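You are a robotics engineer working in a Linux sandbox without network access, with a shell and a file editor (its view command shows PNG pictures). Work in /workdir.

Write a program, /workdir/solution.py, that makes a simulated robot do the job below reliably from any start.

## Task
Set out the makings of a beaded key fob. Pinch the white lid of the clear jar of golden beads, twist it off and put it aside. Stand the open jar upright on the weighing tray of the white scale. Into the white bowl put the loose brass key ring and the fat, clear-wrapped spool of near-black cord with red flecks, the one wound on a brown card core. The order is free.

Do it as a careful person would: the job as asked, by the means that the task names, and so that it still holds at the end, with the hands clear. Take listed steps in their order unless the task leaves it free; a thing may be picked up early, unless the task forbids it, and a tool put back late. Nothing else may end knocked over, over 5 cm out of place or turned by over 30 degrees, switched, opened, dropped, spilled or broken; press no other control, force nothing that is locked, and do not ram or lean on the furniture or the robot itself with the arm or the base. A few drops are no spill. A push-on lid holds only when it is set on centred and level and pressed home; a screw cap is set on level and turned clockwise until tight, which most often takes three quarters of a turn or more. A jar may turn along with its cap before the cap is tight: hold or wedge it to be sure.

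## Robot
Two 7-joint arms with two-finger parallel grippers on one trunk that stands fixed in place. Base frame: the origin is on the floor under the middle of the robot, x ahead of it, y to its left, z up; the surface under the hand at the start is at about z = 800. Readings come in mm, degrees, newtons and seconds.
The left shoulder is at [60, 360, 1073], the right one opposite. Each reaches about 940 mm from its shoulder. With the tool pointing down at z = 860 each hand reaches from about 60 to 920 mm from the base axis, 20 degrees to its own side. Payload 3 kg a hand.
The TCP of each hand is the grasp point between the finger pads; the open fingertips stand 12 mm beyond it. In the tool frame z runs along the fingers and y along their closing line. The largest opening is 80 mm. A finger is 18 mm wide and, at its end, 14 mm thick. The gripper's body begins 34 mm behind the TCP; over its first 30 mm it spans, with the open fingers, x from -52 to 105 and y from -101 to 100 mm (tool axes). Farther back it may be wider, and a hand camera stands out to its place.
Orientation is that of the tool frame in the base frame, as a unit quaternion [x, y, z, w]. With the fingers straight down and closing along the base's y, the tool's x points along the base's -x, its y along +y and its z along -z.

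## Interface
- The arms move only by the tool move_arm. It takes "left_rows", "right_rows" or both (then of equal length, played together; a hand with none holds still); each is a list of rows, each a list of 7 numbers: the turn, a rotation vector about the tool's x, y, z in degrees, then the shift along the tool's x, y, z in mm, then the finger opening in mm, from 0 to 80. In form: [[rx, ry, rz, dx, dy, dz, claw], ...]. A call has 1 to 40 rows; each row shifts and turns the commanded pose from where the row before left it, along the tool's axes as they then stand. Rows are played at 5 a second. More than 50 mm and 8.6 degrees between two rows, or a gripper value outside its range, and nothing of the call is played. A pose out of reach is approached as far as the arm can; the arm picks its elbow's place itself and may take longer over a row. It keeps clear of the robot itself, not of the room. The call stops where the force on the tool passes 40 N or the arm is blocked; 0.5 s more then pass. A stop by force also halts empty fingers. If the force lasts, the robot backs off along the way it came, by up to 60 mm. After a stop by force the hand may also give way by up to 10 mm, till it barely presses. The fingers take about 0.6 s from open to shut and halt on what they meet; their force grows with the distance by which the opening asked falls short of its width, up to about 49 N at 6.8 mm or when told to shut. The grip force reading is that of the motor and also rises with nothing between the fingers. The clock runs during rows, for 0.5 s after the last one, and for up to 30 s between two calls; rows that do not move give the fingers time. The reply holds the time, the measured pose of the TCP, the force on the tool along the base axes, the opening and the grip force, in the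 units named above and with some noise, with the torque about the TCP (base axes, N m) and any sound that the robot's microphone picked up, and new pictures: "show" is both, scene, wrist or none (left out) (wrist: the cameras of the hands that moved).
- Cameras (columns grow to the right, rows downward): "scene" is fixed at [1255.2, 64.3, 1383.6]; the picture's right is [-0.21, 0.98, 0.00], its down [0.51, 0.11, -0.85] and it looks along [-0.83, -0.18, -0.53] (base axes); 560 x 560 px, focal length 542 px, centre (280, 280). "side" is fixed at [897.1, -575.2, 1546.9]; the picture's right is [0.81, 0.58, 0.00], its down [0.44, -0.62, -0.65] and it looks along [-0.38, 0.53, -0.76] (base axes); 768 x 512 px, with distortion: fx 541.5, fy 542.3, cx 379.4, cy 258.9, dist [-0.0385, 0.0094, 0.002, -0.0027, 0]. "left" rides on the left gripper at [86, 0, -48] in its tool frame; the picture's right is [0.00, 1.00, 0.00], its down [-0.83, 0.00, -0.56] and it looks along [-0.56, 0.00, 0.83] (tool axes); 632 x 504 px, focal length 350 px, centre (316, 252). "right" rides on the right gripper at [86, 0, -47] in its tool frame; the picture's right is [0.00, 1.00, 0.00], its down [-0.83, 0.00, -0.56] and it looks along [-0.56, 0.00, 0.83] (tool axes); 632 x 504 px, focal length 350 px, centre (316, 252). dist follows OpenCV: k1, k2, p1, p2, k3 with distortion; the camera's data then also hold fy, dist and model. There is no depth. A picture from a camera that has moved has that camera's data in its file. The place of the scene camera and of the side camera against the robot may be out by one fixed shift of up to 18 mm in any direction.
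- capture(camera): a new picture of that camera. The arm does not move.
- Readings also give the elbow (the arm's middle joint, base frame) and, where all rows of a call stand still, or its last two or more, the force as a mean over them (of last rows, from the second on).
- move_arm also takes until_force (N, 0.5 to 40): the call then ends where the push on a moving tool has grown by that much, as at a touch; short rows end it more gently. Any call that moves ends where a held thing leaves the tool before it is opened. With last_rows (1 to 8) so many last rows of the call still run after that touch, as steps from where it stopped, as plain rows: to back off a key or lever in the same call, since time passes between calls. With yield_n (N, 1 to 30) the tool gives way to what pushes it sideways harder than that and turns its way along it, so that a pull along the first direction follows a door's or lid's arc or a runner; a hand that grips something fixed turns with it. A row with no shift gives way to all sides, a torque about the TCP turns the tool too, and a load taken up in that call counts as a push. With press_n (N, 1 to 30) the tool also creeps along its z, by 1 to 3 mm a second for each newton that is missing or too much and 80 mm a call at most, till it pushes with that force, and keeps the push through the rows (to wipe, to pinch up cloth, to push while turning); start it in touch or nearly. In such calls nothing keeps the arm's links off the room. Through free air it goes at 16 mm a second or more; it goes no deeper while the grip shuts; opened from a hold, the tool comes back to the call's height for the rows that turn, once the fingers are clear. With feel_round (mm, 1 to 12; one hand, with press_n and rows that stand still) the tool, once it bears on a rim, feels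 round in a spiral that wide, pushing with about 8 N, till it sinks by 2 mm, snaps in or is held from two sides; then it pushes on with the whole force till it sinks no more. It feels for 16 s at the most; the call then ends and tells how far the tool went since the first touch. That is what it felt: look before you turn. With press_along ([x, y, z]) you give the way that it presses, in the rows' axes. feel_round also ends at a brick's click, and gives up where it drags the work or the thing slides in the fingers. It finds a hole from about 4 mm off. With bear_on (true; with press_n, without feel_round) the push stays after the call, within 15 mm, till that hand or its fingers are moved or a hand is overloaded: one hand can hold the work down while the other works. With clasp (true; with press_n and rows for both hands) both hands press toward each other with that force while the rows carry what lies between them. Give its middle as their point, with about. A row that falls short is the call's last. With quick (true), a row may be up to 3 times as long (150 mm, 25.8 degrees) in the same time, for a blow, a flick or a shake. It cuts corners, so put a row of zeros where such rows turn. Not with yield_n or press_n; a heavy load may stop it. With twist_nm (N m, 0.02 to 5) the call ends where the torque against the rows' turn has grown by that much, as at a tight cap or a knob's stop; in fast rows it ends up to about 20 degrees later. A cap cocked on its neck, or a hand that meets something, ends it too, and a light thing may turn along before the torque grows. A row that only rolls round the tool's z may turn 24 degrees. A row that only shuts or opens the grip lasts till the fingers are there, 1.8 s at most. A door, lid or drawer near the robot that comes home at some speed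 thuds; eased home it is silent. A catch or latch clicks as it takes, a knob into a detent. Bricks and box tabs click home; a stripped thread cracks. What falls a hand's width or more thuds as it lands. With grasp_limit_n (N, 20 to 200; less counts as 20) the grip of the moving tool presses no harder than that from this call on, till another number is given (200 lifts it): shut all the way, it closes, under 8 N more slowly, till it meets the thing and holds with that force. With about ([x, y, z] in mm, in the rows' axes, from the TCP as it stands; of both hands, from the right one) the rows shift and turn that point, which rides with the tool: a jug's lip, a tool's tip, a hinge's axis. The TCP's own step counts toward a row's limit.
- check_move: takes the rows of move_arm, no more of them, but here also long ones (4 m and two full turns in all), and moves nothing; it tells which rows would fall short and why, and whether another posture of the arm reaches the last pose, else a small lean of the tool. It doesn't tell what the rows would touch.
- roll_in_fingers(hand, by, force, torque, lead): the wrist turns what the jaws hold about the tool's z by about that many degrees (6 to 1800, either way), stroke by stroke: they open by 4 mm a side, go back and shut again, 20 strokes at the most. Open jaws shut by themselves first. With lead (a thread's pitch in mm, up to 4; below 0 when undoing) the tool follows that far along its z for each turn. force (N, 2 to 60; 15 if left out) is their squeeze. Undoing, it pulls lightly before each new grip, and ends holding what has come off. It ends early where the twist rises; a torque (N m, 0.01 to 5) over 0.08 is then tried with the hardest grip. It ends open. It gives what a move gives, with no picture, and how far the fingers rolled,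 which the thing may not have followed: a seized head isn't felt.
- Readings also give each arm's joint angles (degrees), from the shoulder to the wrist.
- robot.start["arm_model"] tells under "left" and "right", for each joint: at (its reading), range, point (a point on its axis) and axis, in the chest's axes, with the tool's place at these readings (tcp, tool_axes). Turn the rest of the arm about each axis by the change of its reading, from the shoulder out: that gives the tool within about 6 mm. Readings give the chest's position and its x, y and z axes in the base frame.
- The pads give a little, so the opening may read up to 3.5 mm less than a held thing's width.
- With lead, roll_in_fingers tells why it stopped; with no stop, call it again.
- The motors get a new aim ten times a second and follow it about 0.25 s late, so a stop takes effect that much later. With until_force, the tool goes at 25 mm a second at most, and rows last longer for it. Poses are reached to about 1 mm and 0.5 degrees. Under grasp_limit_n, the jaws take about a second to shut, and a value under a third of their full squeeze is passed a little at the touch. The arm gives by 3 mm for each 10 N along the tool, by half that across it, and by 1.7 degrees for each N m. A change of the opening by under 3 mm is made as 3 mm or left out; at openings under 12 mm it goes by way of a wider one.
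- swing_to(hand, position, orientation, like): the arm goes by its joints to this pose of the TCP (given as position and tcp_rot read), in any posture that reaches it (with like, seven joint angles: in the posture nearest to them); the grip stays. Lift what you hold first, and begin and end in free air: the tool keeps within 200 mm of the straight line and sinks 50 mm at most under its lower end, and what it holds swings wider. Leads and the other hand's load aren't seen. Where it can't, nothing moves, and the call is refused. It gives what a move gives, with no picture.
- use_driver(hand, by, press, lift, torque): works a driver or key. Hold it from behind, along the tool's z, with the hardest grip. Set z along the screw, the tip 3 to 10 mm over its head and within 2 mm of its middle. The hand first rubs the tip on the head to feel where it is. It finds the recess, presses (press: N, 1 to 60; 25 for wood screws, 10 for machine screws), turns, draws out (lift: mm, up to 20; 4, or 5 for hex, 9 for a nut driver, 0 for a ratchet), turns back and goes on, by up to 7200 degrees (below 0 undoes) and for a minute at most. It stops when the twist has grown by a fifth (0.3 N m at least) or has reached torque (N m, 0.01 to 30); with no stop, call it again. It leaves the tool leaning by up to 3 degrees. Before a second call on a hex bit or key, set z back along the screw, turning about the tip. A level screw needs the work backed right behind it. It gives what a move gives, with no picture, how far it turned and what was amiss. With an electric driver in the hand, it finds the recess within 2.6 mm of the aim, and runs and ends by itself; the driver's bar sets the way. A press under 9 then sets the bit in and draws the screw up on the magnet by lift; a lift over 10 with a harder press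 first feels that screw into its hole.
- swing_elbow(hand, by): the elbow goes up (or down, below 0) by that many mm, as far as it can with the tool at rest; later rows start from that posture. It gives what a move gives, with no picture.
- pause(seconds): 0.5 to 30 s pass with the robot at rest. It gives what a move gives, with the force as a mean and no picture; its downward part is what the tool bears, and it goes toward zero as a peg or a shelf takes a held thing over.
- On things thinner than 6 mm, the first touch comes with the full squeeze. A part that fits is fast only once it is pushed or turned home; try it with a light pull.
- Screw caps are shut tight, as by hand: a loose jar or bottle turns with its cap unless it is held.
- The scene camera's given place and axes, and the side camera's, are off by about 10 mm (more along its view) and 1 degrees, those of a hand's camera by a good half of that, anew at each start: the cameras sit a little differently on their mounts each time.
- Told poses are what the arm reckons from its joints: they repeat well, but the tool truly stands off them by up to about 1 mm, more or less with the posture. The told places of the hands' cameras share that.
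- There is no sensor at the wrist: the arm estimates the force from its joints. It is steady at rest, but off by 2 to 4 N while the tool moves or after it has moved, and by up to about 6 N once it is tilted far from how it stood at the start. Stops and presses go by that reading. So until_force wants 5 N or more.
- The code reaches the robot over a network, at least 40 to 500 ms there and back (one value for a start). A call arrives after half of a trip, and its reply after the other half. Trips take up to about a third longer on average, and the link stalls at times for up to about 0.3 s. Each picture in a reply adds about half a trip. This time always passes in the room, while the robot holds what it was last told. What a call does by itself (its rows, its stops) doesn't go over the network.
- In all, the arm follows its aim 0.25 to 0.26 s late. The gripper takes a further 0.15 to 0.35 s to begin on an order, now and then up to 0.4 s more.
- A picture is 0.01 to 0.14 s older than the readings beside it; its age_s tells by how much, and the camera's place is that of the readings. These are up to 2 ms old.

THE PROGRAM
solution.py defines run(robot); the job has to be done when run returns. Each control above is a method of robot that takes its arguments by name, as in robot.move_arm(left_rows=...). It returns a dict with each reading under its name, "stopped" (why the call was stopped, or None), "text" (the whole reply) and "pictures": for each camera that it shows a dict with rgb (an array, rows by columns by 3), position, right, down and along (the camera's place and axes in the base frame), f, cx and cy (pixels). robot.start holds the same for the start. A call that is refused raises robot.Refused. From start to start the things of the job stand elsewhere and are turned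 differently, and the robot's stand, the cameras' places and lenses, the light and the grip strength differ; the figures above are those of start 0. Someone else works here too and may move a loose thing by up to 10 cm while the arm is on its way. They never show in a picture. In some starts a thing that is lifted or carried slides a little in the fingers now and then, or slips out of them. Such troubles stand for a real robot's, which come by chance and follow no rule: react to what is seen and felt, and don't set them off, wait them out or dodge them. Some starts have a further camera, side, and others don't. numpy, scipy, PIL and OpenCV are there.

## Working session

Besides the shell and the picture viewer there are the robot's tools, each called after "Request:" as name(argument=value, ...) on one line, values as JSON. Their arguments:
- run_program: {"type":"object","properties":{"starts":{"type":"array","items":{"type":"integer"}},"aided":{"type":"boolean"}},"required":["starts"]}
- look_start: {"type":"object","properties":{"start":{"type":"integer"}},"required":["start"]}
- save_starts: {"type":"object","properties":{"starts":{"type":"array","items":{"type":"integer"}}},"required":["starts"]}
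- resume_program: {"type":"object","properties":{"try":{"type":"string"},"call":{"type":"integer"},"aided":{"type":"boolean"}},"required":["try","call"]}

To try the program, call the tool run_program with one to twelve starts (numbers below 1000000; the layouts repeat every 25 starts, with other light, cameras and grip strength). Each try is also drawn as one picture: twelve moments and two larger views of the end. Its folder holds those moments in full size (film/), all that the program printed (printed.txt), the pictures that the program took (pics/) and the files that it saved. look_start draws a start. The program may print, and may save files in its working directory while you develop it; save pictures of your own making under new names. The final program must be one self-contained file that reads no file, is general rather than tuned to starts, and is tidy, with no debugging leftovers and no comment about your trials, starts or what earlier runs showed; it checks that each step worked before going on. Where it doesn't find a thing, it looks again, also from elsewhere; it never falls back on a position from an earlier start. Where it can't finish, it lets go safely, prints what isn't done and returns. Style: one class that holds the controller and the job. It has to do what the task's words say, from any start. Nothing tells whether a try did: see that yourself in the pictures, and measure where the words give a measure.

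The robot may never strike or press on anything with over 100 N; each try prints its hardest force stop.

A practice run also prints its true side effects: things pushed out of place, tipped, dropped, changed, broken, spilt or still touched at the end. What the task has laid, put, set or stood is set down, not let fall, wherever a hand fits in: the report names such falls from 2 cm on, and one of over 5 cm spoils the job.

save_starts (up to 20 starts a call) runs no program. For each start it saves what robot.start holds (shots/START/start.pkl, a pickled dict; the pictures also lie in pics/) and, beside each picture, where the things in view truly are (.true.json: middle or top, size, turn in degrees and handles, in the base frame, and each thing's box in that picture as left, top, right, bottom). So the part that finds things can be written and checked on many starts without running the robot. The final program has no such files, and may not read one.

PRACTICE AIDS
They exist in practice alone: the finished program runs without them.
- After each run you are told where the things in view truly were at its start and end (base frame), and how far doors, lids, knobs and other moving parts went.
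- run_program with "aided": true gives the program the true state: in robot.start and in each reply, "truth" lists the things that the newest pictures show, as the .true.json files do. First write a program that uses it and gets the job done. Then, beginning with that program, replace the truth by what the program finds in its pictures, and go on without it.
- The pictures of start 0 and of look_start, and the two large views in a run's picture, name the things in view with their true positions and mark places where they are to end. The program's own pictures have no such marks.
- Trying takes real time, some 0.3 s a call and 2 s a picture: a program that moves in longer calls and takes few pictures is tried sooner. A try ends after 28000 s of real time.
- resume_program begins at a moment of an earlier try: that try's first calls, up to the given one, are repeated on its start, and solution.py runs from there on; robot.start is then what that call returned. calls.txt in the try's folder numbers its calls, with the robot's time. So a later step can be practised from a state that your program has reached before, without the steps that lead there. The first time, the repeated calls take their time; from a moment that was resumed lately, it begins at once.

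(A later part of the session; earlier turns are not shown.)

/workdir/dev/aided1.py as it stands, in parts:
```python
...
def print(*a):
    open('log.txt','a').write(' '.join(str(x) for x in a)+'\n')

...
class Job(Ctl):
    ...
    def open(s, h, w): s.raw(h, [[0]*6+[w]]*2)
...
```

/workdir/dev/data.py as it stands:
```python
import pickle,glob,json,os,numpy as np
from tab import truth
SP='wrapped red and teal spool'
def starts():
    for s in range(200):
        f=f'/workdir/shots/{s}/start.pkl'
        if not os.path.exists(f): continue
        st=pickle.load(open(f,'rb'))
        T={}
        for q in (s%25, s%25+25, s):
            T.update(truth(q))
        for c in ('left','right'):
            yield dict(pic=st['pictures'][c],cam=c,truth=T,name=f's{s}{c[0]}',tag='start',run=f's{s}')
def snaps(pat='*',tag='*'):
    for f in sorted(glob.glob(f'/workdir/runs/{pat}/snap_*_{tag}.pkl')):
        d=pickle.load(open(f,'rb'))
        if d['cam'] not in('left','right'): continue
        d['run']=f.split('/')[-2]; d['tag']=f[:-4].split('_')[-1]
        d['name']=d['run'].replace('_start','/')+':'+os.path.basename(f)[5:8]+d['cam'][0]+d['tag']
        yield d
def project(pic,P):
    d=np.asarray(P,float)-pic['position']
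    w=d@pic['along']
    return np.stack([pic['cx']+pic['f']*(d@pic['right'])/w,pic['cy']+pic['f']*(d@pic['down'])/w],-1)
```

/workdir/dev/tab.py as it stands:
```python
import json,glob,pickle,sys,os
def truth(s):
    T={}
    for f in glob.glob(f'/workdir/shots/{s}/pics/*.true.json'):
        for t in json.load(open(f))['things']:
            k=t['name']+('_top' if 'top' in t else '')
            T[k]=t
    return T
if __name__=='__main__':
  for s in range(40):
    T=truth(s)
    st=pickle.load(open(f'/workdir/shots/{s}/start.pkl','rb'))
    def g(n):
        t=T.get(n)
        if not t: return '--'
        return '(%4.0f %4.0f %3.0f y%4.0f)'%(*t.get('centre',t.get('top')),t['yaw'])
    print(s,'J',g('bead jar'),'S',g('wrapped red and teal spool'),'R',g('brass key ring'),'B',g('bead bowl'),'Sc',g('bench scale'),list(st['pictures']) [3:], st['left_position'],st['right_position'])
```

View /tmp/a.png

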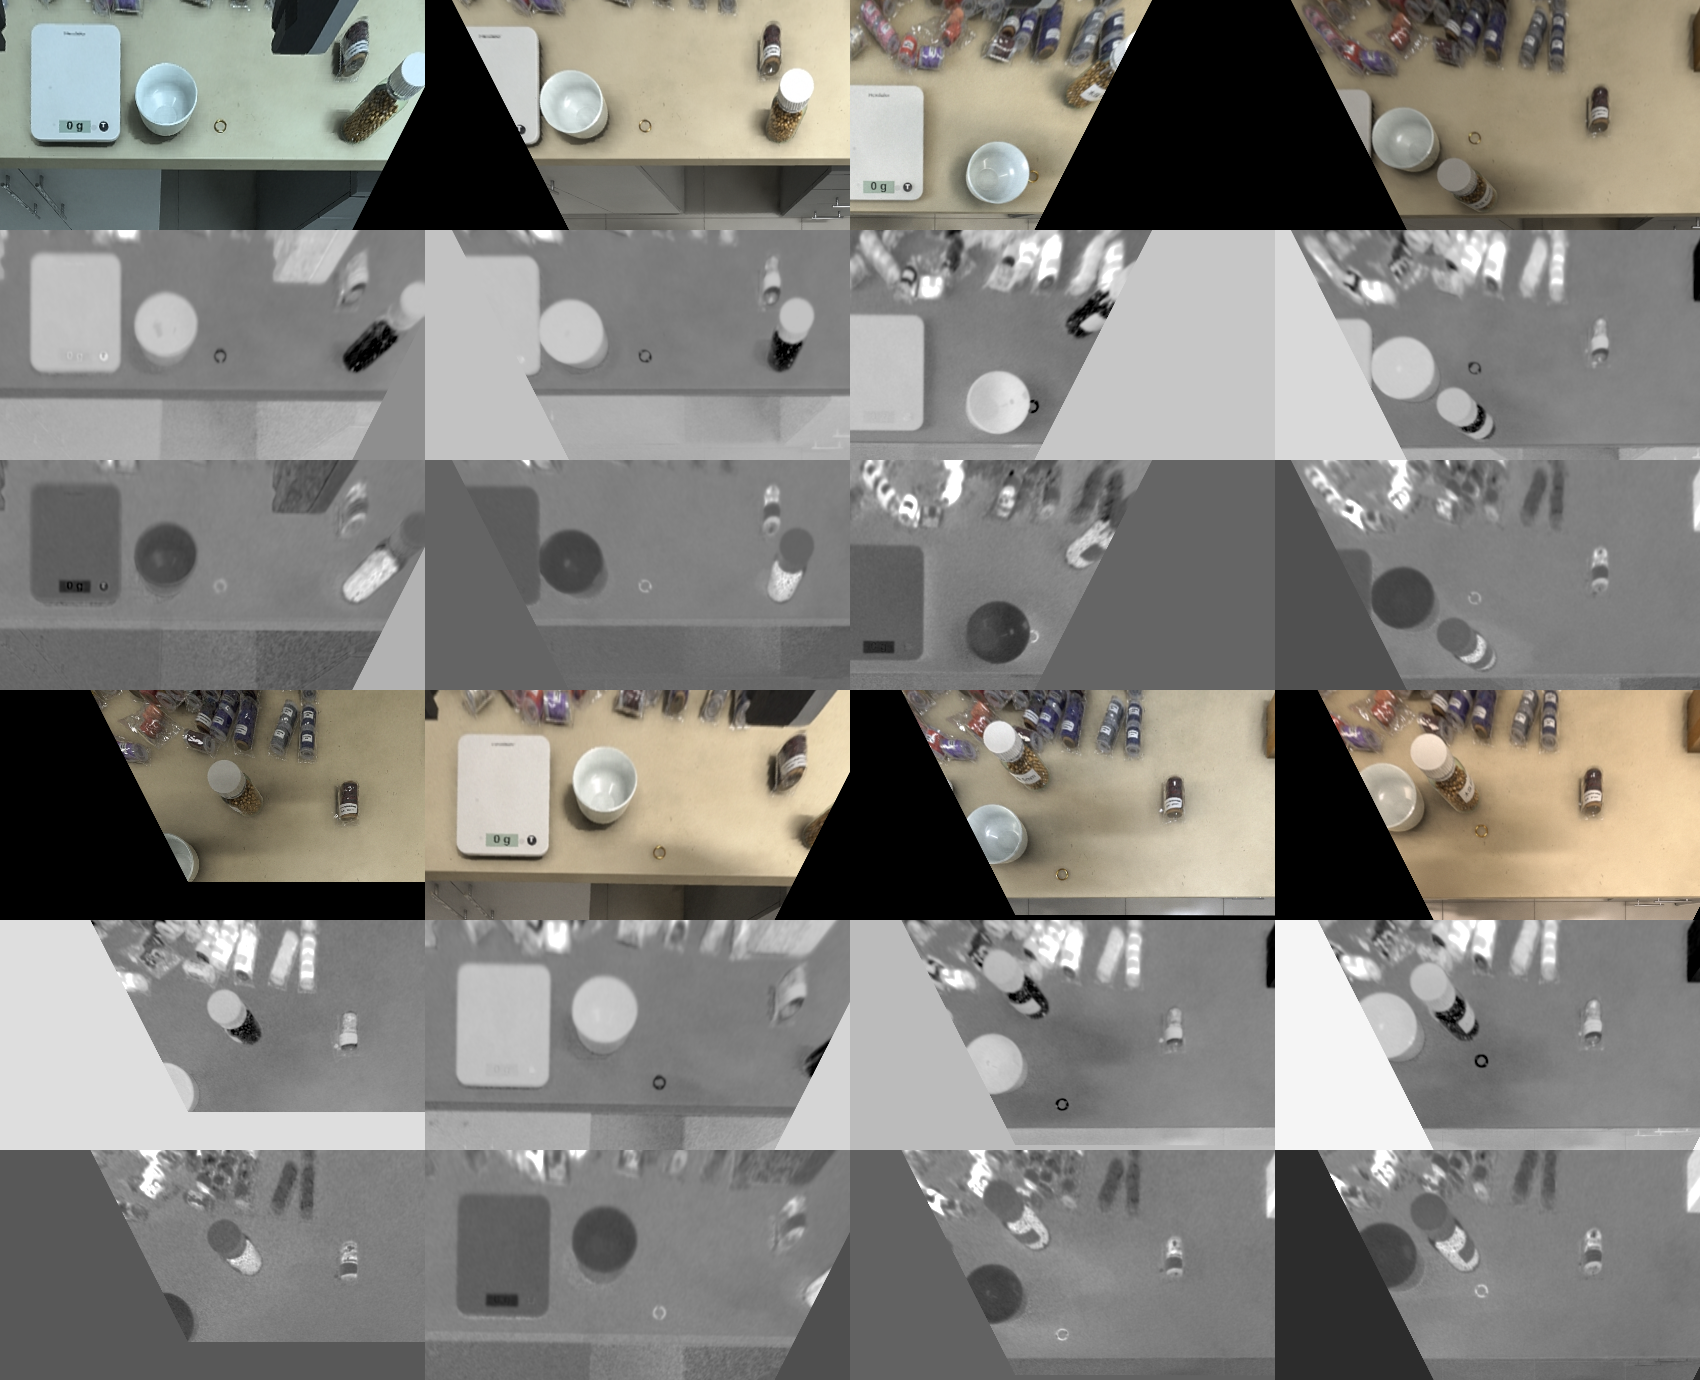

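```bash
cd /workdir/dev; cat > vis.py <<'E'
from types import SimpleNamespace
import cv2
import numpy as np
from scipy.optimize import minimize

BENCH = 800.0
AREA = (440.0, 880.0, -620.0, 500.0)
LID_R, LID_TOP, LID_H = 25.5, 96.0, 15.0
MOUTH_R, JAR_H, JAR_R = 22.0, 93.0, 30.0
BOWL_R, BOWL_H = 54.0, 46.0
RING_R = 11.0


class Vis:
    def __init__(self):
        self.tint = {}

    def study(self, hand, pic, rows=352):
        log = np.log(cv2.GaussianBlur(pic['rgb'].astype(np.float32), (0, 0), 0.7) + 4)
        maps = np.dstack([log[..., 2] - log[..., :2].mean(2), log[..., 0] - log[..., 1], log.mean(2)])
        view = SimpleNamespace(pic=pic, maps=maps, rows=rows, eye=np.asarray(pic['position'], float))
        plan = self.plan(view, BENCH, AREA, 4.0)
        chroma = np.stack([plan.blue[plan.seen], plan.red[plan.seen]], 1)
        tint = self.tint.get(hand)
        if tint is None:
            core = self.plan(view, BENCH, (570, 760, -500, 450), 4.0)
            tint = np.array([np.percentile(core.blue[core.seen], 35), np.median(core.red[core.seen])])
        for _ in range(4):
            near = np.abs(chroma - tint).max(1) < 0.07
            if near.sum() > 300:
                tint = np.median(chroma[near], 0)
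        self.tint.setdefault(hand, tint)
        maps[..., :2] -= tint
        return view

    @staticmethod
    def project(view, points):
        pic = view.pic
        d = np.asarray(points, float) - view.eye
        depth = np.maximum(d @ pic['along'], 1e-3)
        return np.stack([pic['cx'] + pic['f'] * (d @ pic['right']) / depth,
                         pic['cy'] + pic['f'] * (d @ pic['down']) / depth], -1)

    def sample(self, view, points):
        uv = np.clip(self.project(view, points), -9, 9999).astype(np.float32)
        u, v = uv[..., 0], uv[..., 1]
        got = cv2.remap(view.maps, u, v, cv2.INTER_LINEAR, borderMode=cv2.BORDER_REPLICATE)
        seen = (u >= 0) & (u <= view.maps.shape[1] - 1) & (v >= 0) & (v <= view.rows)
        return SimpleNamespace(blue=got[..., 0], red=got[..., 1], light=got[..., 2], seen=seen, xy=points[..., :2])

    def plan(self, view, z, box, step):
        x, y = np.meshgrid(np.arange(box[0], box[1], step), np.arange(box[2], box[3], step), indexing='ij')
        return self.sample(view, np.dstack([x, y, np.full_like(x, z, dtype=float)]))

    def rings(self, view, xy, z, radii):
        turn = np.linspace(0, 2 * np.pi, 48, endpoint=False)
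        r = np.asarray(radii, float)[:, None]
        x, y = xy[0] + r * np.cos(turn), xy[1] + r * np.sin(turn)
        return self.sample(view, np.dstack([x, y, np.zeros_like(x) + np.reshape(z, (-1, 1))]))

    @staticmethod
    def around(xy, half):
        return xy[0] - half, xy[0] + half, xy[1] - half, xy[1] + half

    def circles(self, view, z, radii, box, step, count):
        pad = max(radii) + 3 * step
        plan = self.plan(view, z, (box[0] - pad, box[1] + pad, box[2] - pad, box[3] + pad), step)
        field = 0
        for layer, weight in ((plan.blue, 1.5), (plan.red, 1.5), (plan.light, 1.0)):
            layer = cv2.GaussianBlur(layer, (0, 0), 1.0) * weight
            field = field + (cv2.Sobel(layer, -1, 0, 1) + 1j * cv2.Sobel(layer, -1, 1, 0)) ** 2 / 64
        size = np.abs(field) + 1e-9
        field = field / size * np.sqrt(size) / (np.sqrt(size) + 0.04) * plan.seen
        scores = []
        for radius in radii:
            n = int(radius / step) + 3
            i, j = np.mgrid[-n:n + 1, -n:n + 1]
            band = np.exp(-0.5 * ((np.hypot(i, j) - radius / step) / 0.6) ** 2)
            kernel = band / band.sum() * np.exp(2j * np.arctan2(j, i))
            scores.append(sum(cv2.filter2D(part(field).astype(np.float32), -1, part(kernel).astype(np.float32),
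                                           borderType=cv2.BORDER_CONSTANT) for part in (np.real, np.imag)))
        which, score = np.argmax(scores, 0), np.max(scores, 0)
        cut = int(pad / step)
        inner = np.zeros(score.shape, bool)
        inner[cut:-cut, cut:-cut] = True
        span = 2 * int(0.3 * radii[0] / step) + 1
        peaks = np.argwhere((score >= cv2.dilate(score, np.ones((span, span)))) & inner & (score > 0.05))
        found = []
        for i, j in sorted(peaks, key=lambda p: -score[p[0], p[1]])[:count]:
            top = np.maximum(score[i - 1:i + 2, j - 1:j + 2] - 0.8 * score[i, j], 0)
            xy = (plan.xy[i - 1:i + 2, j - 1:j + 2] * top[..., None]).sum((0, 1)) / top.sum()
            found.append((float(score[i, j]), xy, radii[which[i, j]]))
        return found
E
cat > e1.py <<'E'
from data import *
from vis import *
import sys,itertools,collections
V=None;run=None
out=collections.defaultdict(list)
for d in itertools.chain(starts(),snaps()):
    if d['run']!=run: V=Vis(); run=d['run']
    if d['tag'] not in('start','survey','lid','open','onscale','bowl','ring','ringover','ringin','spoolover','spoolin','final','liddown'): continue
    v=V.study(d['cam'],d['pic']); T=d['truth']
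    if 'bead jar' not in T: continue
    closed=abs(T['bead jar lid']['centre'][2]-889)<4
    items=[('bowl','bead bowl',846,np.arange(50,59,1.),1.0),('ring','brass key ring',T['brass key ring']['centre'][2],np.arange(7,15,.5),.5)]
    items+=[('lid' if closed else 'lidoff','bead jar lid',T['bead jar lid']['foot_top_z'][1],np.arange(22,29,.5),.5)]
    if not closed: items+=[('mouth','bead jar',T['bead jar']['foot_top_z'][1],np.arange(17,27,.5),.5)]
    for k,n,z,radii,step in items:
        if n not in T: continue
        xy=np.array(T[n]['centre'][:2])
        if V.rings(v,xy,z,[radii[-1]]).seen.mean()<.9: continue
        c=V.circles(v,z,radii,V.around(xy,16),step,1)
        if not c: out[k,d['tag']].append([0,0,0,0]); continue
        e=c[0][1]-xy
        r=d['pic']['right'][:2]
        out[k,d['tag']].append([c[0][0],e@[r[1],-r[0]],e@r,c[0][2]])
        if k in('lid','mouth') and d['tag'] in('lid','open'): print(d['name'],np.round(out[k,d['tag']][-1],2),end='\n' if len(out[k,d['tag']])%3==0 else ' ')
np.set_printoptions(suppress=True,linewidth=200)
for k in sorted(out):
    a=np.array(out[k]); print(k,len(a),'score %.2f %.2f'%(a[:,0].min(),np.median(a[:,0])),'err sd',a[:,1:3].std(0).round(1),'max',np.abs(a[:,1:3]).max(0).round(1),'r',np.percentile(a[:,3],[0,50,100]))
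E
time python3 e1.py
```

```text
007/0:003rlid [ 0.74  0.36 -2.39 24.  ] 007/0:004rlid [ 0.56  1.35 -3.5  23.5 ] 007/0:005rlid [ 0.61  0.09 -2.58 24.  ]
007/0:019lopen [  0.71 -13.08   0.38  23.5 ] 007/0:020lopen [  0.79 -11.35   1.35  23.  ] 007/0:021lopen [  0.7  -12.22   1.32  20.  ]
008/1:003rlid [ 0.73  7.42  1.71 25.5 ] 008/1:004rlid [ 0.53  8.41  0.71 25.  ] 008/1:005rlid [ 0.6   7.05  1.36 25.  ]
008/1:019lopen [  0.7  -14.77   1.4   22.5 ] 008/1:020lopen [  0.77 -13.75   2.07  22.5 ] 008/1:021lopen [  0.71 -13.52   1.98  19.5 ]
008/13:003rlid [ 0.73 -5.33 -3.1  23.5 ] 008/13:004rlid [ 0.56 -3.91 -3.25 23.5 ] 008/13:005rlid [ 0.64 -5.1  -2.99 23.5 ]
008/13:019lopen [  0.72 -13.03  -1.77  22.5 ] 008/13:020lopen [  0.78 -13.22  -0.98  22.5 ] 008/13:021lopen [  0.74 -13.22  -1.62  19.  ]
008/20:003rlid [ 0.71 -0.68 -4.84 23.  ] 008/20:004rlid [ 0.62 -1.08 -5.36 22.5 ] 008/20:005rlid [ 0.67 -1.45 -4.52 23.  ]
008/20:019lopen [  0.7  -17.25   1.77  21.  ] 008/20:020lopen [  0.79 -15.73   1.65  21.  ] 008/20:021lopen [  0.69 -16.04   1.45  18.  ]
008/5:003rlid [ 0.75  0.4  -3.23 25.  ] 008/5:004rlid [ 0.54  1.35 -2.86 24.5 ] 008/5:005rlid [ 0.7   0.54 -3.05 25.  ]
008/5:019lopen [  0.73 -11.29   0.79  22.  ] 008/5:020lopen [  0.78 -13.81   1.12  22.  ] 008/5:021lopen [  0.71 -12.97   0.53  22.  ]
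008/6:003rlid [ 0.76 -0.75 -4.94 26.  ] 008/6:004rlid [ 0.58  1.77 -5.36 25.5 ] 008/6:005rlid [ 0.69 -0.08 -6.04 25.5 ]
008/6:019lopen [  0.71 -16.26  -5.05  22.5 ] 008/6:020lopen [  0.79 -16.05  -2.79  22.5 ] 008/8:003rlid [ 0.72  4.91  1.33 24.5 ] 008/8:004rlid [ 0.52  6.97  1.39 24.  ] 008/8:005rlid [ 0.65  5.45  0.5  24.5 ]
008/8:019lopen [ 0.69 -8.08  1.02 24.  ] 008/8:020lopen [ 0.78 -9.21  3.02 24.  ] 008/8:021lopen [ 0.72 -8.8   2.02 20.  ]
('bowl', 'bowl') 7 score 0.74 0.75 err sd [3.8 2.4] max [6.2 6. ] r [51. 53. 55.]
('bowl', 'final') 10 score 0.65 0.72 err sd [4.1 5.5] max [ 8.1 12. ] r [54. 55. 57.]
('bowl', 'spoolin') 7 score 0.73 0.74 err sd [3.9 2.7] max [6.  5.9] r [50. 53. 56.]
('bowl', 'start') 37 score 0.00 0.72 err sd [5.2 6.2] max [13.1 13. ] r [ 0. 55. 58.]
('bowl', 'survey') 9 score 0.69 0.73 err sd [4.5 5.4] max [ 9.  11.1] r [54. 55. 57.]
('lid', 'lid') 21 score 0.52 0.65 err sd [3.9 2.5] max [8.4 6. ] r [22.5 24.5 26. ]
('lid', 'start') 40 score 0.10 0.60 err sd [5.3 5.6] max [15. 13.] r [22.  25.  26.5]
('lid', 'survey') 8 score 0.54 0.64 err sd [6.  6.3] max [ 9. 16.] r [24.5 25.  25.5]
('lidoff', 'final') 7 score 0.64 0.68 err sd [5.1 2.8] max [8.5 7.5] r [24.5 25.  25.5]
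('lidoff', 'liddown') 7 score 0.70 0.74 err sd [4.  2.7] max [7.4 5.6] r [23.  24.5 25.5]
('lidoff', 'open') 12 score 0.64 0.68 err sd [2.9 4.1] max [9.8 6.8] r [24. 25. 26.]
('mouth', 'final') 7 score 0.00 0.42 err sd [5.3 2.9] max [13.9  5.9] r [ 0. 21. 23.]
('mouth', 'onscale') 7 score 0.65 0.68 err sd [2.  2.1] max [16.   3.9] r [18.5 19.  20.5]
('mouth', 'open') 21 score 0.00 0.72 err sd [3.7 1.9] max [17.2  5. ] r [ 0. 22. 24.]
('ring', 'bowl') 6 score 0.72 0.75 err sd [3.6 3.8] max [ 7.1 10.1] r [11.  11.5 13. ]
('ring', 'final') 13 score 0.31 0.41 err sd [8.9 5.9] max [13.5 14.5] r [ 7.  11.5 14.5]
('ring', 'lid') 4 score 0.27 0.70 err sd [4.6 1.7] max [8.1 6. ] r [11.5  12.75 13.  ]
('ring', 'liddown') 1 score 0.85 0.85 err sd [0. 0.] max [5.5 2.5] r [8.5 8.5 8.5]
('ring', 'open') 13 score 0.71 0.78 err sd [2.  3.4] max [6.5 6.7] r [ 8.5 11.  13. ]
('ring', 'ring') 14 score 0.75 0.80 err sd [3.9 2.5] max [7.2 6. ] r [ 9. 12. 13.]
('ring', 'ringin') 7 score 0.86 0.87 err sd [3.7 2.8] max [7.5 6.5] r [ 9.  12.  12.5]
('ring', 'spoolin') 7 score 0.31 0.39 err sd [5.7 4.7] max [10.4  8.4] r [ 8.   9.  12.5]
('ring', 'spoolover') 5 score 0.85 0.86 err sd [3.8 2. ] max [7.5 5.5] r [11.5 12.  12.5]
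('ring', 'start') 68 score 0.15 0.61 err sd [5.5 6.8] max [15. 16.] r [ 7. 13. 14.]
('ring', 'survey') 12 score 0.60 0.70 err sd [5.6 5.3] max [10.  12.6] r [ 8.  12.5 13. ]
real	0m17.197s
user	0m16.956s
sys	0m0.256s
```

```bash
cd /workdir/dev; cat > f2.py <<'E'
from data import *
from vis import *
import itertools
ims=[]
def crop(V,d,xy,h,step):
    v=V.study(d['cam'],d['pic'])
    p=V.plan(v,818,V.around(xy,h),step)
    uv=V.project(v,np.dstack([p.xy,p.xy[...,0]*0+818])).astype(np.float32)
    im=cv2.remap(d['pic']['rgb'],uv[...,0],uv[...,1],cv2.INTER_LINEAR)
    g=lambda x,k: cv2.cvtColor(np.clip(128+k*x,0,255).astype(np.uint8),cv2.COLOR_GRAY2RGB)
    return np.vstack([im[::-1,::-1],g(p.blue,300)[::-1,::-1],g(p.red,400)[::-1,::-1],g(p.light-np.median(p.light),60)[::-1,::-1]])
run=None;n=0
for d in itertools.chain(snaps('008_start[16]'),snaps('008_start13'),snaps('008_start8')):
    if d['run']!=run: V=Vis(); run=d['run']
    if d['tag']=='survey': V.study(d['cam'],d['pic'])
    if d['tag']=='spool' or (d['tag']=='survey' and d['cam']=='right' and run[-1] in '16') or (d['tag']=='final' and d['cam']=='right' and run[-1] in '68'):
        if d['tag']=='spool':
            n+=1
            if n%2: continue
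        ims.append(crop(V,d,np.array(d['truth'][SP]['centre'][:2])+[8,-9],75,.75))
cv2.imwrite('/tmp/a.png',np.hstack(ims)[...,::-1])
E
python3 f2.py
```

```text
(no output)
```

View /tmp/a.png

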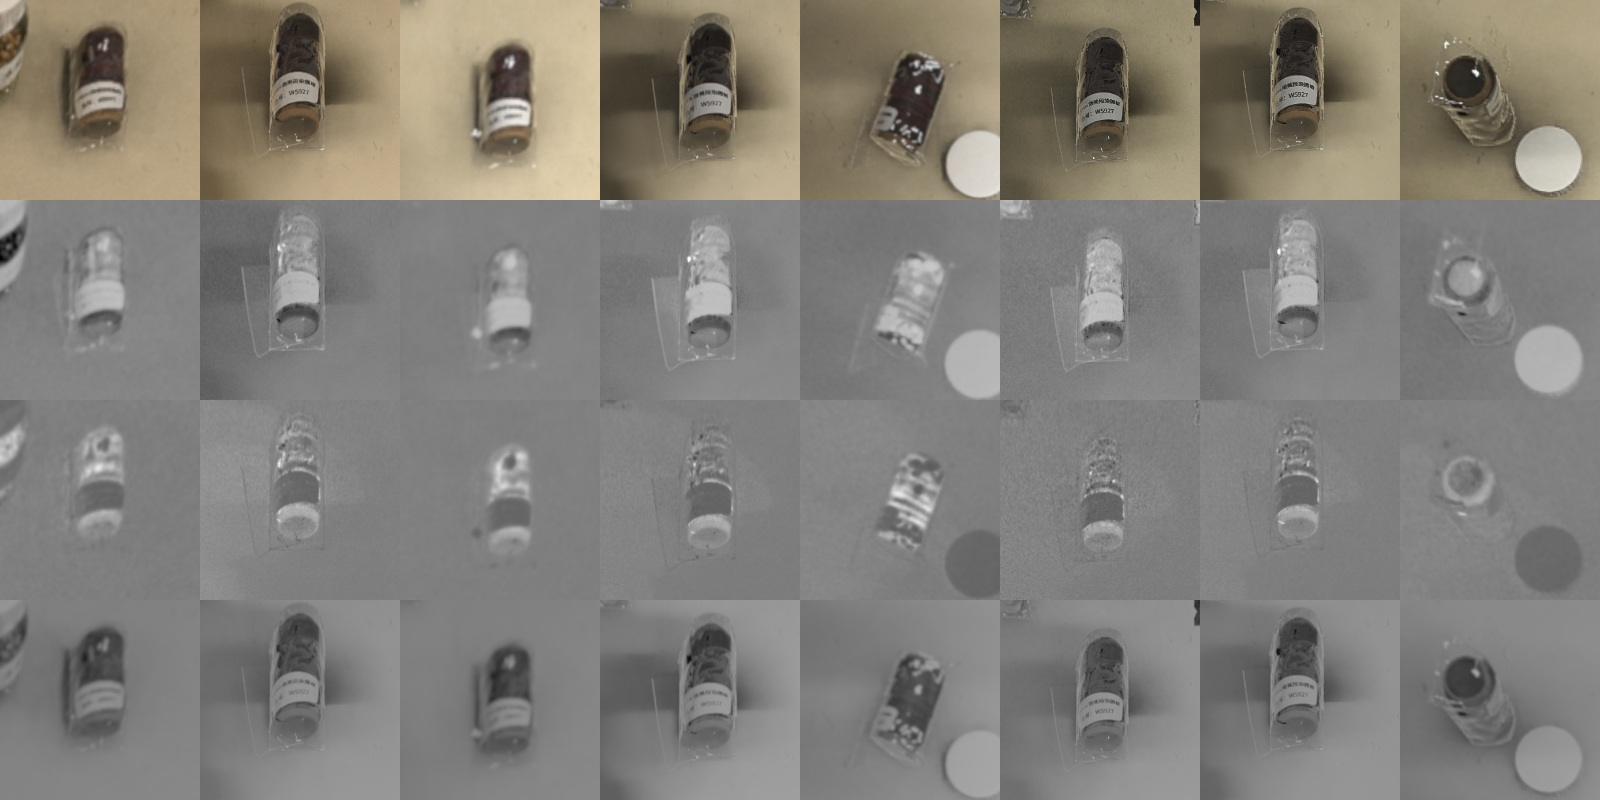

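```bash
cd /workdir/dev; cat >> vis.py <<'E'

    def silhouette(self, view, a, b, radius):
        a, b = np.asarray(a, float), np.asarray(b, float)
        across = np.linalg.svd((b - a)[None])[2][1:]
        turn = np.linspace(0, 2 * np.pi, 24, endpoint=False)
        rim = radius * np.stack([np.cos(turn), np.sin(turn)], 1) @ across
        uv = np.clip(self.project(view, np.vstack([a + rim, b + rim])), -2000, 2000)
        mask = np.zeros(view.maps.shape[:2], np.uint8)
        cv2.fillConvexPoly(mask, cv2.convexHull(np.round(uv * 8).astype(np.int32)), 1, shift=3)
        mask[view.rows:] = 0
        return mask > 0

    def column(self, view, xy, low, high, radius):
        return self.silhouette(view, [*xy, low], [*xy, high], radius)

    @staticmethod
    def share(flags, where):
        return float(flags[where].mean()) if where.any() else 0.0

    def beads_under(self, view, xy, base, closed):
        body = self.column(view, xy, base + 4, base + 58, 25)
        if closed:
            body &= ~self.column(view, xy, base + 75, base + LID_TOP, LID_R + 1)
        return self.share(view.maps[..., 0] < -0.18, body)

    def find_lid(self, view, box, top, step):
        best = None
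        for score, xy, radius in self.circles(view, top, np.arange(22, 27.1, step), box, step, 12):
            face = self.rings(view, xy, top, [5, 11, 17])
            beyond = self.rings(view, xy, top, [31])
            white = self.share((face.blue > 0.1) & (np.abs(face.red + 0.04) < 0.09), face.seen)
            even = np.std(face.blue[face.seen]) if face.seen.any() else 1
            bright = np.median(face.light) - np.median(beyond.light)
            beads = self.beads_under(view, xy, top - LID_TOP, True)
            self.dbg.append((xy, score, white, even, bright, beads, face.seen.mean()))
        return best

    def find_band(self, view, box, base, step):
        z = base + 77
        for score, xy, radius in self.circles(view, z, np.arange(21, 28.1, step), box, step, 12):
            band = self.rings(view, xy, z, [22.5, 24, 25.5])
            inside = self.rings(view, xy, z, [6, 12, 17])
            white = self.share(band.blue.max(0) > 0.08, band.seen[1])
            gold = self.share(inside.blue < -0.15, inside.seen)
            self.dbg.append((xy, score, white, gold, self.beads_under(view, xy, base, False), band.seen.mean()))

    def find_bowl(self, view, box, step):
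        z = BENCH + BOWL_H
        for score, xy, radius in self.circles(view, z, np.arange(50, 58.1, step), box, step, 6):
            wall = self.rings(view, xy, z, [radius - 12, radius - 6])
            beyond = self.rings(view, xy, z, [radius + 7])
            white = self.share((wall.blue > 0.1) & (wall.red < 0.0), wall.seen)
            self.dbg.append((xy, score, white, self.share(beyond.blue < 0.1, beyond.seen), wall.seen.mean()))

    def find_ring(self, view, box, z, step):
        plan = self.plan(view, z, (box[0] - 20, box[1] + 20, box[2] - 20, box[3] + 20), step)
        n = int(20 / step)
        r = np.hypot(*np.mgrid[-n:n + 1, -n:n + 1]) * step
        wire, rest = np.abs(r - RING_R) < 2, (r < 6) | ((r > 16) & (r < 20))
        response = cv2.filter2D(np.clip(-plan.blue, -0.3, 0.5) * plan.seen, -1, wire / wire.sum() - rest / rest.sum())
        response[:n], response[-n:], response[:, :n], response[:, -n:] = 0, 0, 0, 0
        peaks = np.argwhere((response >= cv2.dilate(response, np.ones((n, n)))) & (response > 0.03))
        for i, j in sorted(peaks, key=lambda p: -response[p[0], p[1]])[:12]:
            xy = plan.xy[i, j]
            metal = self.rings(view, xy, z, [9.5, 11, 12.5])
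            hole = self.rings(view, xy, z, [2, 5])
            beyond = self.rings(view, xy, z, [18])
            ground = np.median(hole.blue)
            gold = np.mean(metal.blue.min(0) < ground - 0.1)
            plain = np.mean((np.abs(beyond.blue - ground) < 0.08) & (np.abs(beyond.red - np.median(hole.red)) < 0.06))
            self.dbg.append((xy, response[i, j], gold, plain, ground, np.median(hole.red), metal.seen.mean()))
E
cat > e2.py <<'E'
from data import *
from vis import *
import sys,itertools,collections
V=None;run=None
pos=collections.defaultdict(list);neg=collections.defaultdict(list);miss=collections.defaultdict(list)
first={}
for d in itertools.chain(starts(),snaps()):
    if d['run']!=run: V=Vis(); run=d['run']; first={}
    T=d['truth']
    for n in ('bead jar','brass key ring',SP,'bead bowl'):
        if n in T:
            first.setdefault(n,T[n]['centre'])
            if (n,d['tag']) in (('bead jar','lid'),('brass key ring','ring'),(SP,'spool'),('bead bowl','ringover')) and np.linalg.norm(np.subtract(first[n],T[n]['centre']))>4: print('MOVED',d['name'],n,first[n],T[n]['centre'])
    if d['tag'] not in('start','survey','lid','open','onscale','bowl','ring','ringin','final','liddown','scale'): continue
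    if d['run'][:3]<'007' and d['run'][0]!='s': continue
    v=V.study(d['cam'],d['pic'])
    closed=abs(T['bead jar lid']['centre'][2]-889)<4
    jb=T['bead jar']['foot_top_z'][0]
    jobs=[('bowl','bead bowl',846,54,lambda:V.find_bowl(v,AREA,2.)),
          ('ring','brass key ring',802,12,lambda:V.find_ring(v,AREA,T['brass key ring']['centre'][2],1.)),
          ('lid','bead jar lid',896,25,lambda:V.find_lid(v,AREA,896,1.5)) if closed else ('lidoff','bead jar lid',815,25,lambda:V.find_lid(v,AREA,815,1.5))]
    if not closed: jobs+=[('band','bead jar',877,25,lambda:V.find_band(v,AREA,jb,1.5))]
    for k,n,z,r,f in jobs:
        if n not in T: continue
        if k=='ring' and d['tag']=='final' : continue
        V.dbg=[]; f(); xy=np.array(T[n]['centre'][:2])
        vis=V.rings(v,xy,z,[r+8]).seen.mean()>.9
        hit=False
        for c in V.dbg:
            e=np.linalg.norm(c[0]-xy)
            if e<20:
                if not hit and vis: pos[k].append((d['name'],c[1:],e))
                hit=True
            elif e>35: neg[k].append((d['name'],c[1:],c[0]))
        if vis and not hit: miss[k].append(d['name'])
pickle.dump((pos,neg,miss),open('/tmp/e2.pkl','wb'))
np.set_printoptions(suppress=True,linewidth=200,precision=2)
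for k in pos:
    P=np.array([p[1] for p in pos[k]]);N=np.array([p[1] for p in neg[k]])
    print(k,len(P),len(N),'miss',miss[k]); print(np.percentile(P,[0,5,50,100],axis=0)); print(' neg',np.percentile(N,[50,99,100],axis=0)[:,0])
E
time python3 e2.py
```

```text
bowl 62 1026 miss []
[[0.7  0.99 0.83 1.  ]
 [0.72 1.   0.9  1.  ]
 [0.75 1.   1.   1.  ]
 [0.81 1.   1.   1.  ]]
 neg [0.24 0.42 0.49]
ring 122 1834 miss []
[[ 0.04  0.21  0.46 -0.07 -0.1   1.  ]
 [ 0.15  0.75  0.75 -0.06 -0.09  1.  ]
 [ 0.29  1.    1.   -0.02  0.01  1.  ]
 [ 0.54  1.    1.    0.2   0.03  1.  ]]
 neg [0.09 0.2  0.26]
lid 68 1260 miss []
[[ 0.55  0.6   0.   -0.47  0.15  1.  ]
 [ 0.59  0.95  0.    0.07  0.31  1.  ]
 [ 0.7   1.    0.    0.34  0.53  1.  ]
 [ 0.79  1.    0.02  0.75  0.9   1.  ]]
 neg [0.33 0.56 0.66]
lidoff 25 966 miss []
[[0.72 0.85 0.   0.27 0.   1.  ]
 [0.72 0.94 0.   0.28 0.   1.  ]
 [0.76 1.   0.   0.38 0.   1.  ]
 [0.8  1.   0.02 0.65 0.   1.  ]]
 neg [0.27 0.67 0.75]
band 35 895 miss []
[[0.63 0.33 0.47 0.23 1.  ]
 [0.65 0.62 0.56 0.31 1.  ]
 [0.71 1.   0.65 0.52 1.  ]
 [0.8  1.   0.72 0.64 1.  ]]
 neg [0.24 0.66 0.7 ]
real	0m46.859s
user	0m45.653s
sys	0m2.120s
```

```bash
cd /workdir/dev; cat > e2b.py <<'E'
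import pickle,numpy as np
pos,neg,miss=pickle.load(open('/tmp/e2.pkl','rb'))
np.set_printoptions(suppress=True,linewidth=200,precision=2)
rules=dict(bowl=lambda c:c[0]>.5 and c[1]>.7,
 ring=lambda c:c[1]>.05 and c[1]>=.6 and c[2]>=.45 and c[5]>.9,
 lid=lambda c:c[0]>.45 and c[1]>.55 and c[2]<.04 and c[4]>.1,
 lidoff=lambda c:c[0]>.5 and c[1]>.6 and c[2]<.04 and c[3]>0,
 band=lambda c:c[0]>.45 and c[1]>.25 and c[2]>.3 and c[3]>.15)
for k in pos:
    print(k,'FN',[(p[0],np.array(p[1])) for p in pos[k] if not rules[k](p[1])][:6])
    fp=[(p[0],np.array(p[1]),p[2].round()) for p in neg[k] if rules[k](p[1])]
    print(' FP',len(fp))
    for f in sorted(fp,key=lambda f:-f[1][0])[:6]: print('   ',*f)
E
python3 e2b.py
```

```text
bowl FN []
 FP 0
ring FN [('s12r', array([ 0.15,  0.52,  0.46,  0.16, -0.05,  1.  ])), ('s24l', array([ 0.18,  0.46,  0.5 ,  0.17, -0.07,  1.  ])), ('s34l', array([ 0.04,  0.21,  0.96, -0.01,  0.  ,  1.  ])), ('008/6:005rlid', array([ 0.1 ,  0.46,  0.5 ,  0.13, -0.04,  1.  ]))]
 FP 27
    008/1:019lopen [ 0.15  0.94  0.56  0.1  -0.02  1.  ] [ 456. -420.]
    007/0:025lonscale [ 0.15  0.79  0.46  0.11 -0.03  1.  ] [698. 169.]
    008/20:018lscale [0.14 0.6  0.48 0.12 0.05 1.  ] [788. 188.]
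    008/6:019lopen [0.13 0.94 0.54 0.06 0.   0.97] [ 449. -336.]
    008/20:019lopen [ 0.13  0.96  0.58  0.11 -0.03  1.  ] [ 458. -395.]
    007/0:019lopen [ 0.12  0.94  0.62  0.1  -0.01  1.  ] [ 507. -404.]
lid FN []
 FP 0
lidoff FN []
 FP 0
band FN []
 FP 0
```

```bash
cd /workdir/dev; cat >> vis.py <<'E'

    @staticmethod
    def foreign(blue, red):
        return np.hypot(blue / 0.10, red / 0.06)

    @staticmethod
    def bar(angle, length, width, step, reach):
        n = int(reach / step)
        i, j = np.mgrid[-n:n + 1, -n:n + 1] * step
        c, s = np.cos(np.radians(angle)), np.sin(np.radians(angle))
        return (np.abs(i * c + j * s) <= length / 2) & (np.abs(j * c - i * s) <= width / 2)

    def find_spool(self, view, box):
        step, reach = 2.0, 60
        plan = self.plan(view, BENCH + 18, (box[0] - reach, box[1] + reach, box[2] - reach, box[3] + reach), step)
        odd = np.clip(self.foreign(plan.blue, plan.red) - 0.5, 0, 1)
        bare = (odd < 0.2) & plan.seen
        ground = cv2.GaussianBlur(plan.light * bare, (0, 0), 15) / (cv2.GaussianBlur(bare * 1.0, (0, 0), 15) + 1e-6)
        dark = plan.light < ground - 0.55
        cord = dark & (plan.blue > -0.05) & (plan.blue < 0.35) & (plan.red > -0.04)
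        body = (np.maximum(odd, dark) * plan.seen).astype(np.float32)
        angles = np.arange(0, 180, 15)
        scores = []
        for angle in angles:
            inside = self.bar(angle, 60, 28, step, reach)
            margin = self.bar(angle, 106, 62, step, reach) & ~self.bar(angle, 90, 44, step, reach)
            scores.append(cv2.filter2D(body, -1, inside / inside.sum() - 0.6 * margin / margin.sum()))
        which, score = np.argmax(scores, 0), np.max(scores, 0)
        n = int(reach / step)
        score[:n], score[-n:], score[:, :n], score[:, -n:] = 0, 0, 0, 0
        for i, j in np.argwhere((score >= cv2.dilate(score, np.ones((15, 15)))) & (score > 0.45)):
            cut = np.s_[i - n:i + n + 1, j - n:j + n + 1]
            inside = self.bar(angles[which[i, j]], 60, 28, step, reach)
            whole = self.bar(angles[which[i, j]], 84, 32, step, reach)
            d = inside & dark[cut] & (plan.blue[cut] > -0.05)
            if d.sum() < 20: continue
            core = (plan.blue[cut] < 0.03) & (plan.red[cut] > 0.06)
            self.dbg.append((plan.xy[i, j], score[i, j], cord[cut][inside].mean(), np.median(plan.blue[cut][d]), np.median(plan.red[cut][d]),
                             np.median((plan.light - ground)[cut][d]), core[whole].mean(), (plan.blue[cut] < -0.2)[whole].mean(), plan.seen[cut][whole].mean()))

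    def find_scale(self, view):
        step = 3.0
        plan = self.plan(view, BENCH + 18, AREA, step)
        white = ((plan.blue > 0.1) & (plan.red < 0.02) & plan.seen).astype(np.uint8)
        white = cv2.morphologyEx(white, cv2.MORPH_CLOSE, np.ones((3, 3)))
        white = cv2.morphologyEx(white, cv2.MORPH_OPEN, cv2.getStructuringElement(cv2.MORPH_ELLIPSE, (15, 15)), borderValue=0)
        for contour in cv2.findContours(white, cv2.RETR_EXTERNAL, cv2.CHAIN_APPROX_NONE)[0]:
            (j, i), (w, h), angle = cv2.minAreaRect(contour)
            self.dbg.append((np.array([AREA[0] + i * step, AREA[2] + j * step]), cv2.contourArea(contour) / max(w * h, 1), min(w, h) * step, max(w, h) * step))
E
cat > e3.py <<'E'
from data import *
from vis import *
import sys,itertools,collections
V=None;run=None
pos=collections.defaultdict(list);neg=collections.defaultdict(list);miss=collections.defaultdict(list)
for d in itertools.chain(starts(),snaps()):
    if d['run']!=run: V=Vis(); run=d['run']
    T=d['truth']
    if d['tag'] not in('start','survey','lid','open','bowl','ring','final','liddown','scale','spool'): continue
    if d['run'][:3]<'007' and d['run'][0]!='s': continue
    v=V.study(d['cam'],d['pic'])
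    jobs=[('spool',SP,818,40,lambda:V.find_spool(v,AREA)),('scale','bench scale',818,112,lambda:V.find_scale(v))]
    for k,n,z,r,f in jobs:
        if n not in T: continue
        if k=='spool' and d['tag']=='final' and T[n]['centre'][2]>830: continue
        V.dbg=[]; f(); xy=np.array(T[n]['centre'][:2])+([8,-9] if k=='spool' and d['tag']!='final' else [0,0])
        vis=V.rings(v,xy,z,[r+8]).seen.mean()>.9
        hit=False
        for c in sorted(V.dbg,key=lambda c:-c[1]):
            e=np.linalg.norm(c[0]-xy)
            if e<25:
                if not hit and vis: pos[k].append((d['name'],c[1:],e))
                hit=True
            elif e>45: neg[k].append((d['name'],c[1:],c[0]-(T['bench scale']['centre'][:2])))
        if vis and not hit: miss[k].append(d['name'])
pickle.dump((pos,neg,miss),open('/tmp/e3.pkl','wb'))
np.set_printoptions(suppress=True,linewidth=200,precision=2)
for k in pos:
    P=np.array([p[1] for p in pos[k]]);N=np.array([p[1] for p in neg[k]])
    print(k,len(P),len(N),'miss',miss[k]); print(np.percentile(P,[0,5,50,95,100],axis=0))
for p in sorted(pos['spool'],key=lambda p:p[1][0])[:6]: print(p[0],np.array(p[1]))
print('neg')
for p in sorted([p for p in neg['spool'] if p[1][1]>.2 and p[1][6]<.15 and p[1][3]>-.02],key=lambda p:-p[1][0])[:14]: print(p[0],np.array(p[1]),p[2])
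for p in neg['scale']:
    if 150<p[1][1]<190 and 200<p[1][2]<240 and p[1][0]>.85: print(p)
E
time python3 e3.py
```

```text
scale 39 429 miss []
[[  0.81 162.   207.  ]
 [  0.81 162.   212.7 ]
 [  0.98 168.   219.  ]
 [  0.99 171.   225.  ]
 [  0.99 174.   225.  ]]
spool 58 970 miss []
[[ 0.81  0.35  0.05 -0.   -0.92  0.07  0.    0.86]
 [ 0.88  0.39  0.06  0.03 -0.88  0.08  0.    1.  ]
 [ 0.93  0.46  0.08  0.07 -0.8   0.13  0.    1.  ]
 [ 0.96  0.52  0.13  0.09 -0.74  0.17  0.01  1.  ]
 [ 1.    0.67  0.14  0.1  -0.7   0.22  0.05  1.  ]]
008/1:004rlid [ 0.81  0.51  0.07  0.07 -0.92  0.17  0.05  1.  ]
008/20:033rspool [ 0.84  0.51  0.08  0.06 -0.85  0.13  0.01  1.  ]
008/8:034rspool [ 0.88  0.36  0.11  0.   -0.74  0.1   0.    0.86]
s19r [ 0.88  0.39  0.06  0.07 -0.77  0.14  0.    1.  ]
008/13:034rspool [ 0.89  0.39  0.14 -0.   -0.71  0.08  0.    0.98]
008/5:004rlid [ 0.89  0.47  0.1   0.07 -0.89  0.09  0.    1.  ]
neg
s4l [ 0.9   0.23  0.3  -0.01 -0.74  0.07  0.    0.92] [ 190. -338.]
s6r [ 0.88  0.43  0.09  0.1  -0.68  0.05  0.01  0.99] [ 178. -258.]
008/8:001lsurvey [ 0.88  0.21  0.27  0.01 -0.67  0.09  0.    0.9 ] [ 198. -326.]
008/8:002rsurvey [ 0.87  0.34  0.09  0.09 -0.66  0.06  0.01  0.98] [ 200. -250.]
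008/13:005rlid [ 0.86  0.24  0.11  0.09 -0.68  0.04  0.01  0.98] [ 184. -256.]
008/20:018lscale [ 0.85  0.38  0.07  0.13 -0.68  0.07  0.    0.92] [ 170. -228.]
008/6:018lscale [ 0.85  0.52  0.08  0.09 -0.81  0.02  0.    0.96] [ 166. -236.]
s17l [ 0.85  0.26  0.09  0.12 -0.65  0.03  0.    0.96] [ 194. -246.]
s39r [ 0.85  0.27  0.09  0.06 -0.64  0.03  0.    1.  ] [ 194. -244.]
008/13:018lscale [ 0.84  0.37  0.07  0.11 -0.76  0.04  0.    0.93] [ 174. -234.]
008/5:018lscale [ 0.83  0.29  0.1   0.07 -0.67  0.    0.    0.93] [ 170. -226.]
008/1:018lscale [ 0.82  0.26  0.06  0.09 -0.66  0.03  0.    0.96] [ 172. -230.]
007/0:002rsurvey [ 0.82  0.31  0.08  0.13 -0.67  0.05  0.    1.  ] [ 198. -254.]
s19l [ 0.82  0.24  0.06  0.11 -0.64  0.07  0.02  0.96] [ 180. -248.]
real	0m26.289s
user	0m25.746s
sys	0m0.803s
```

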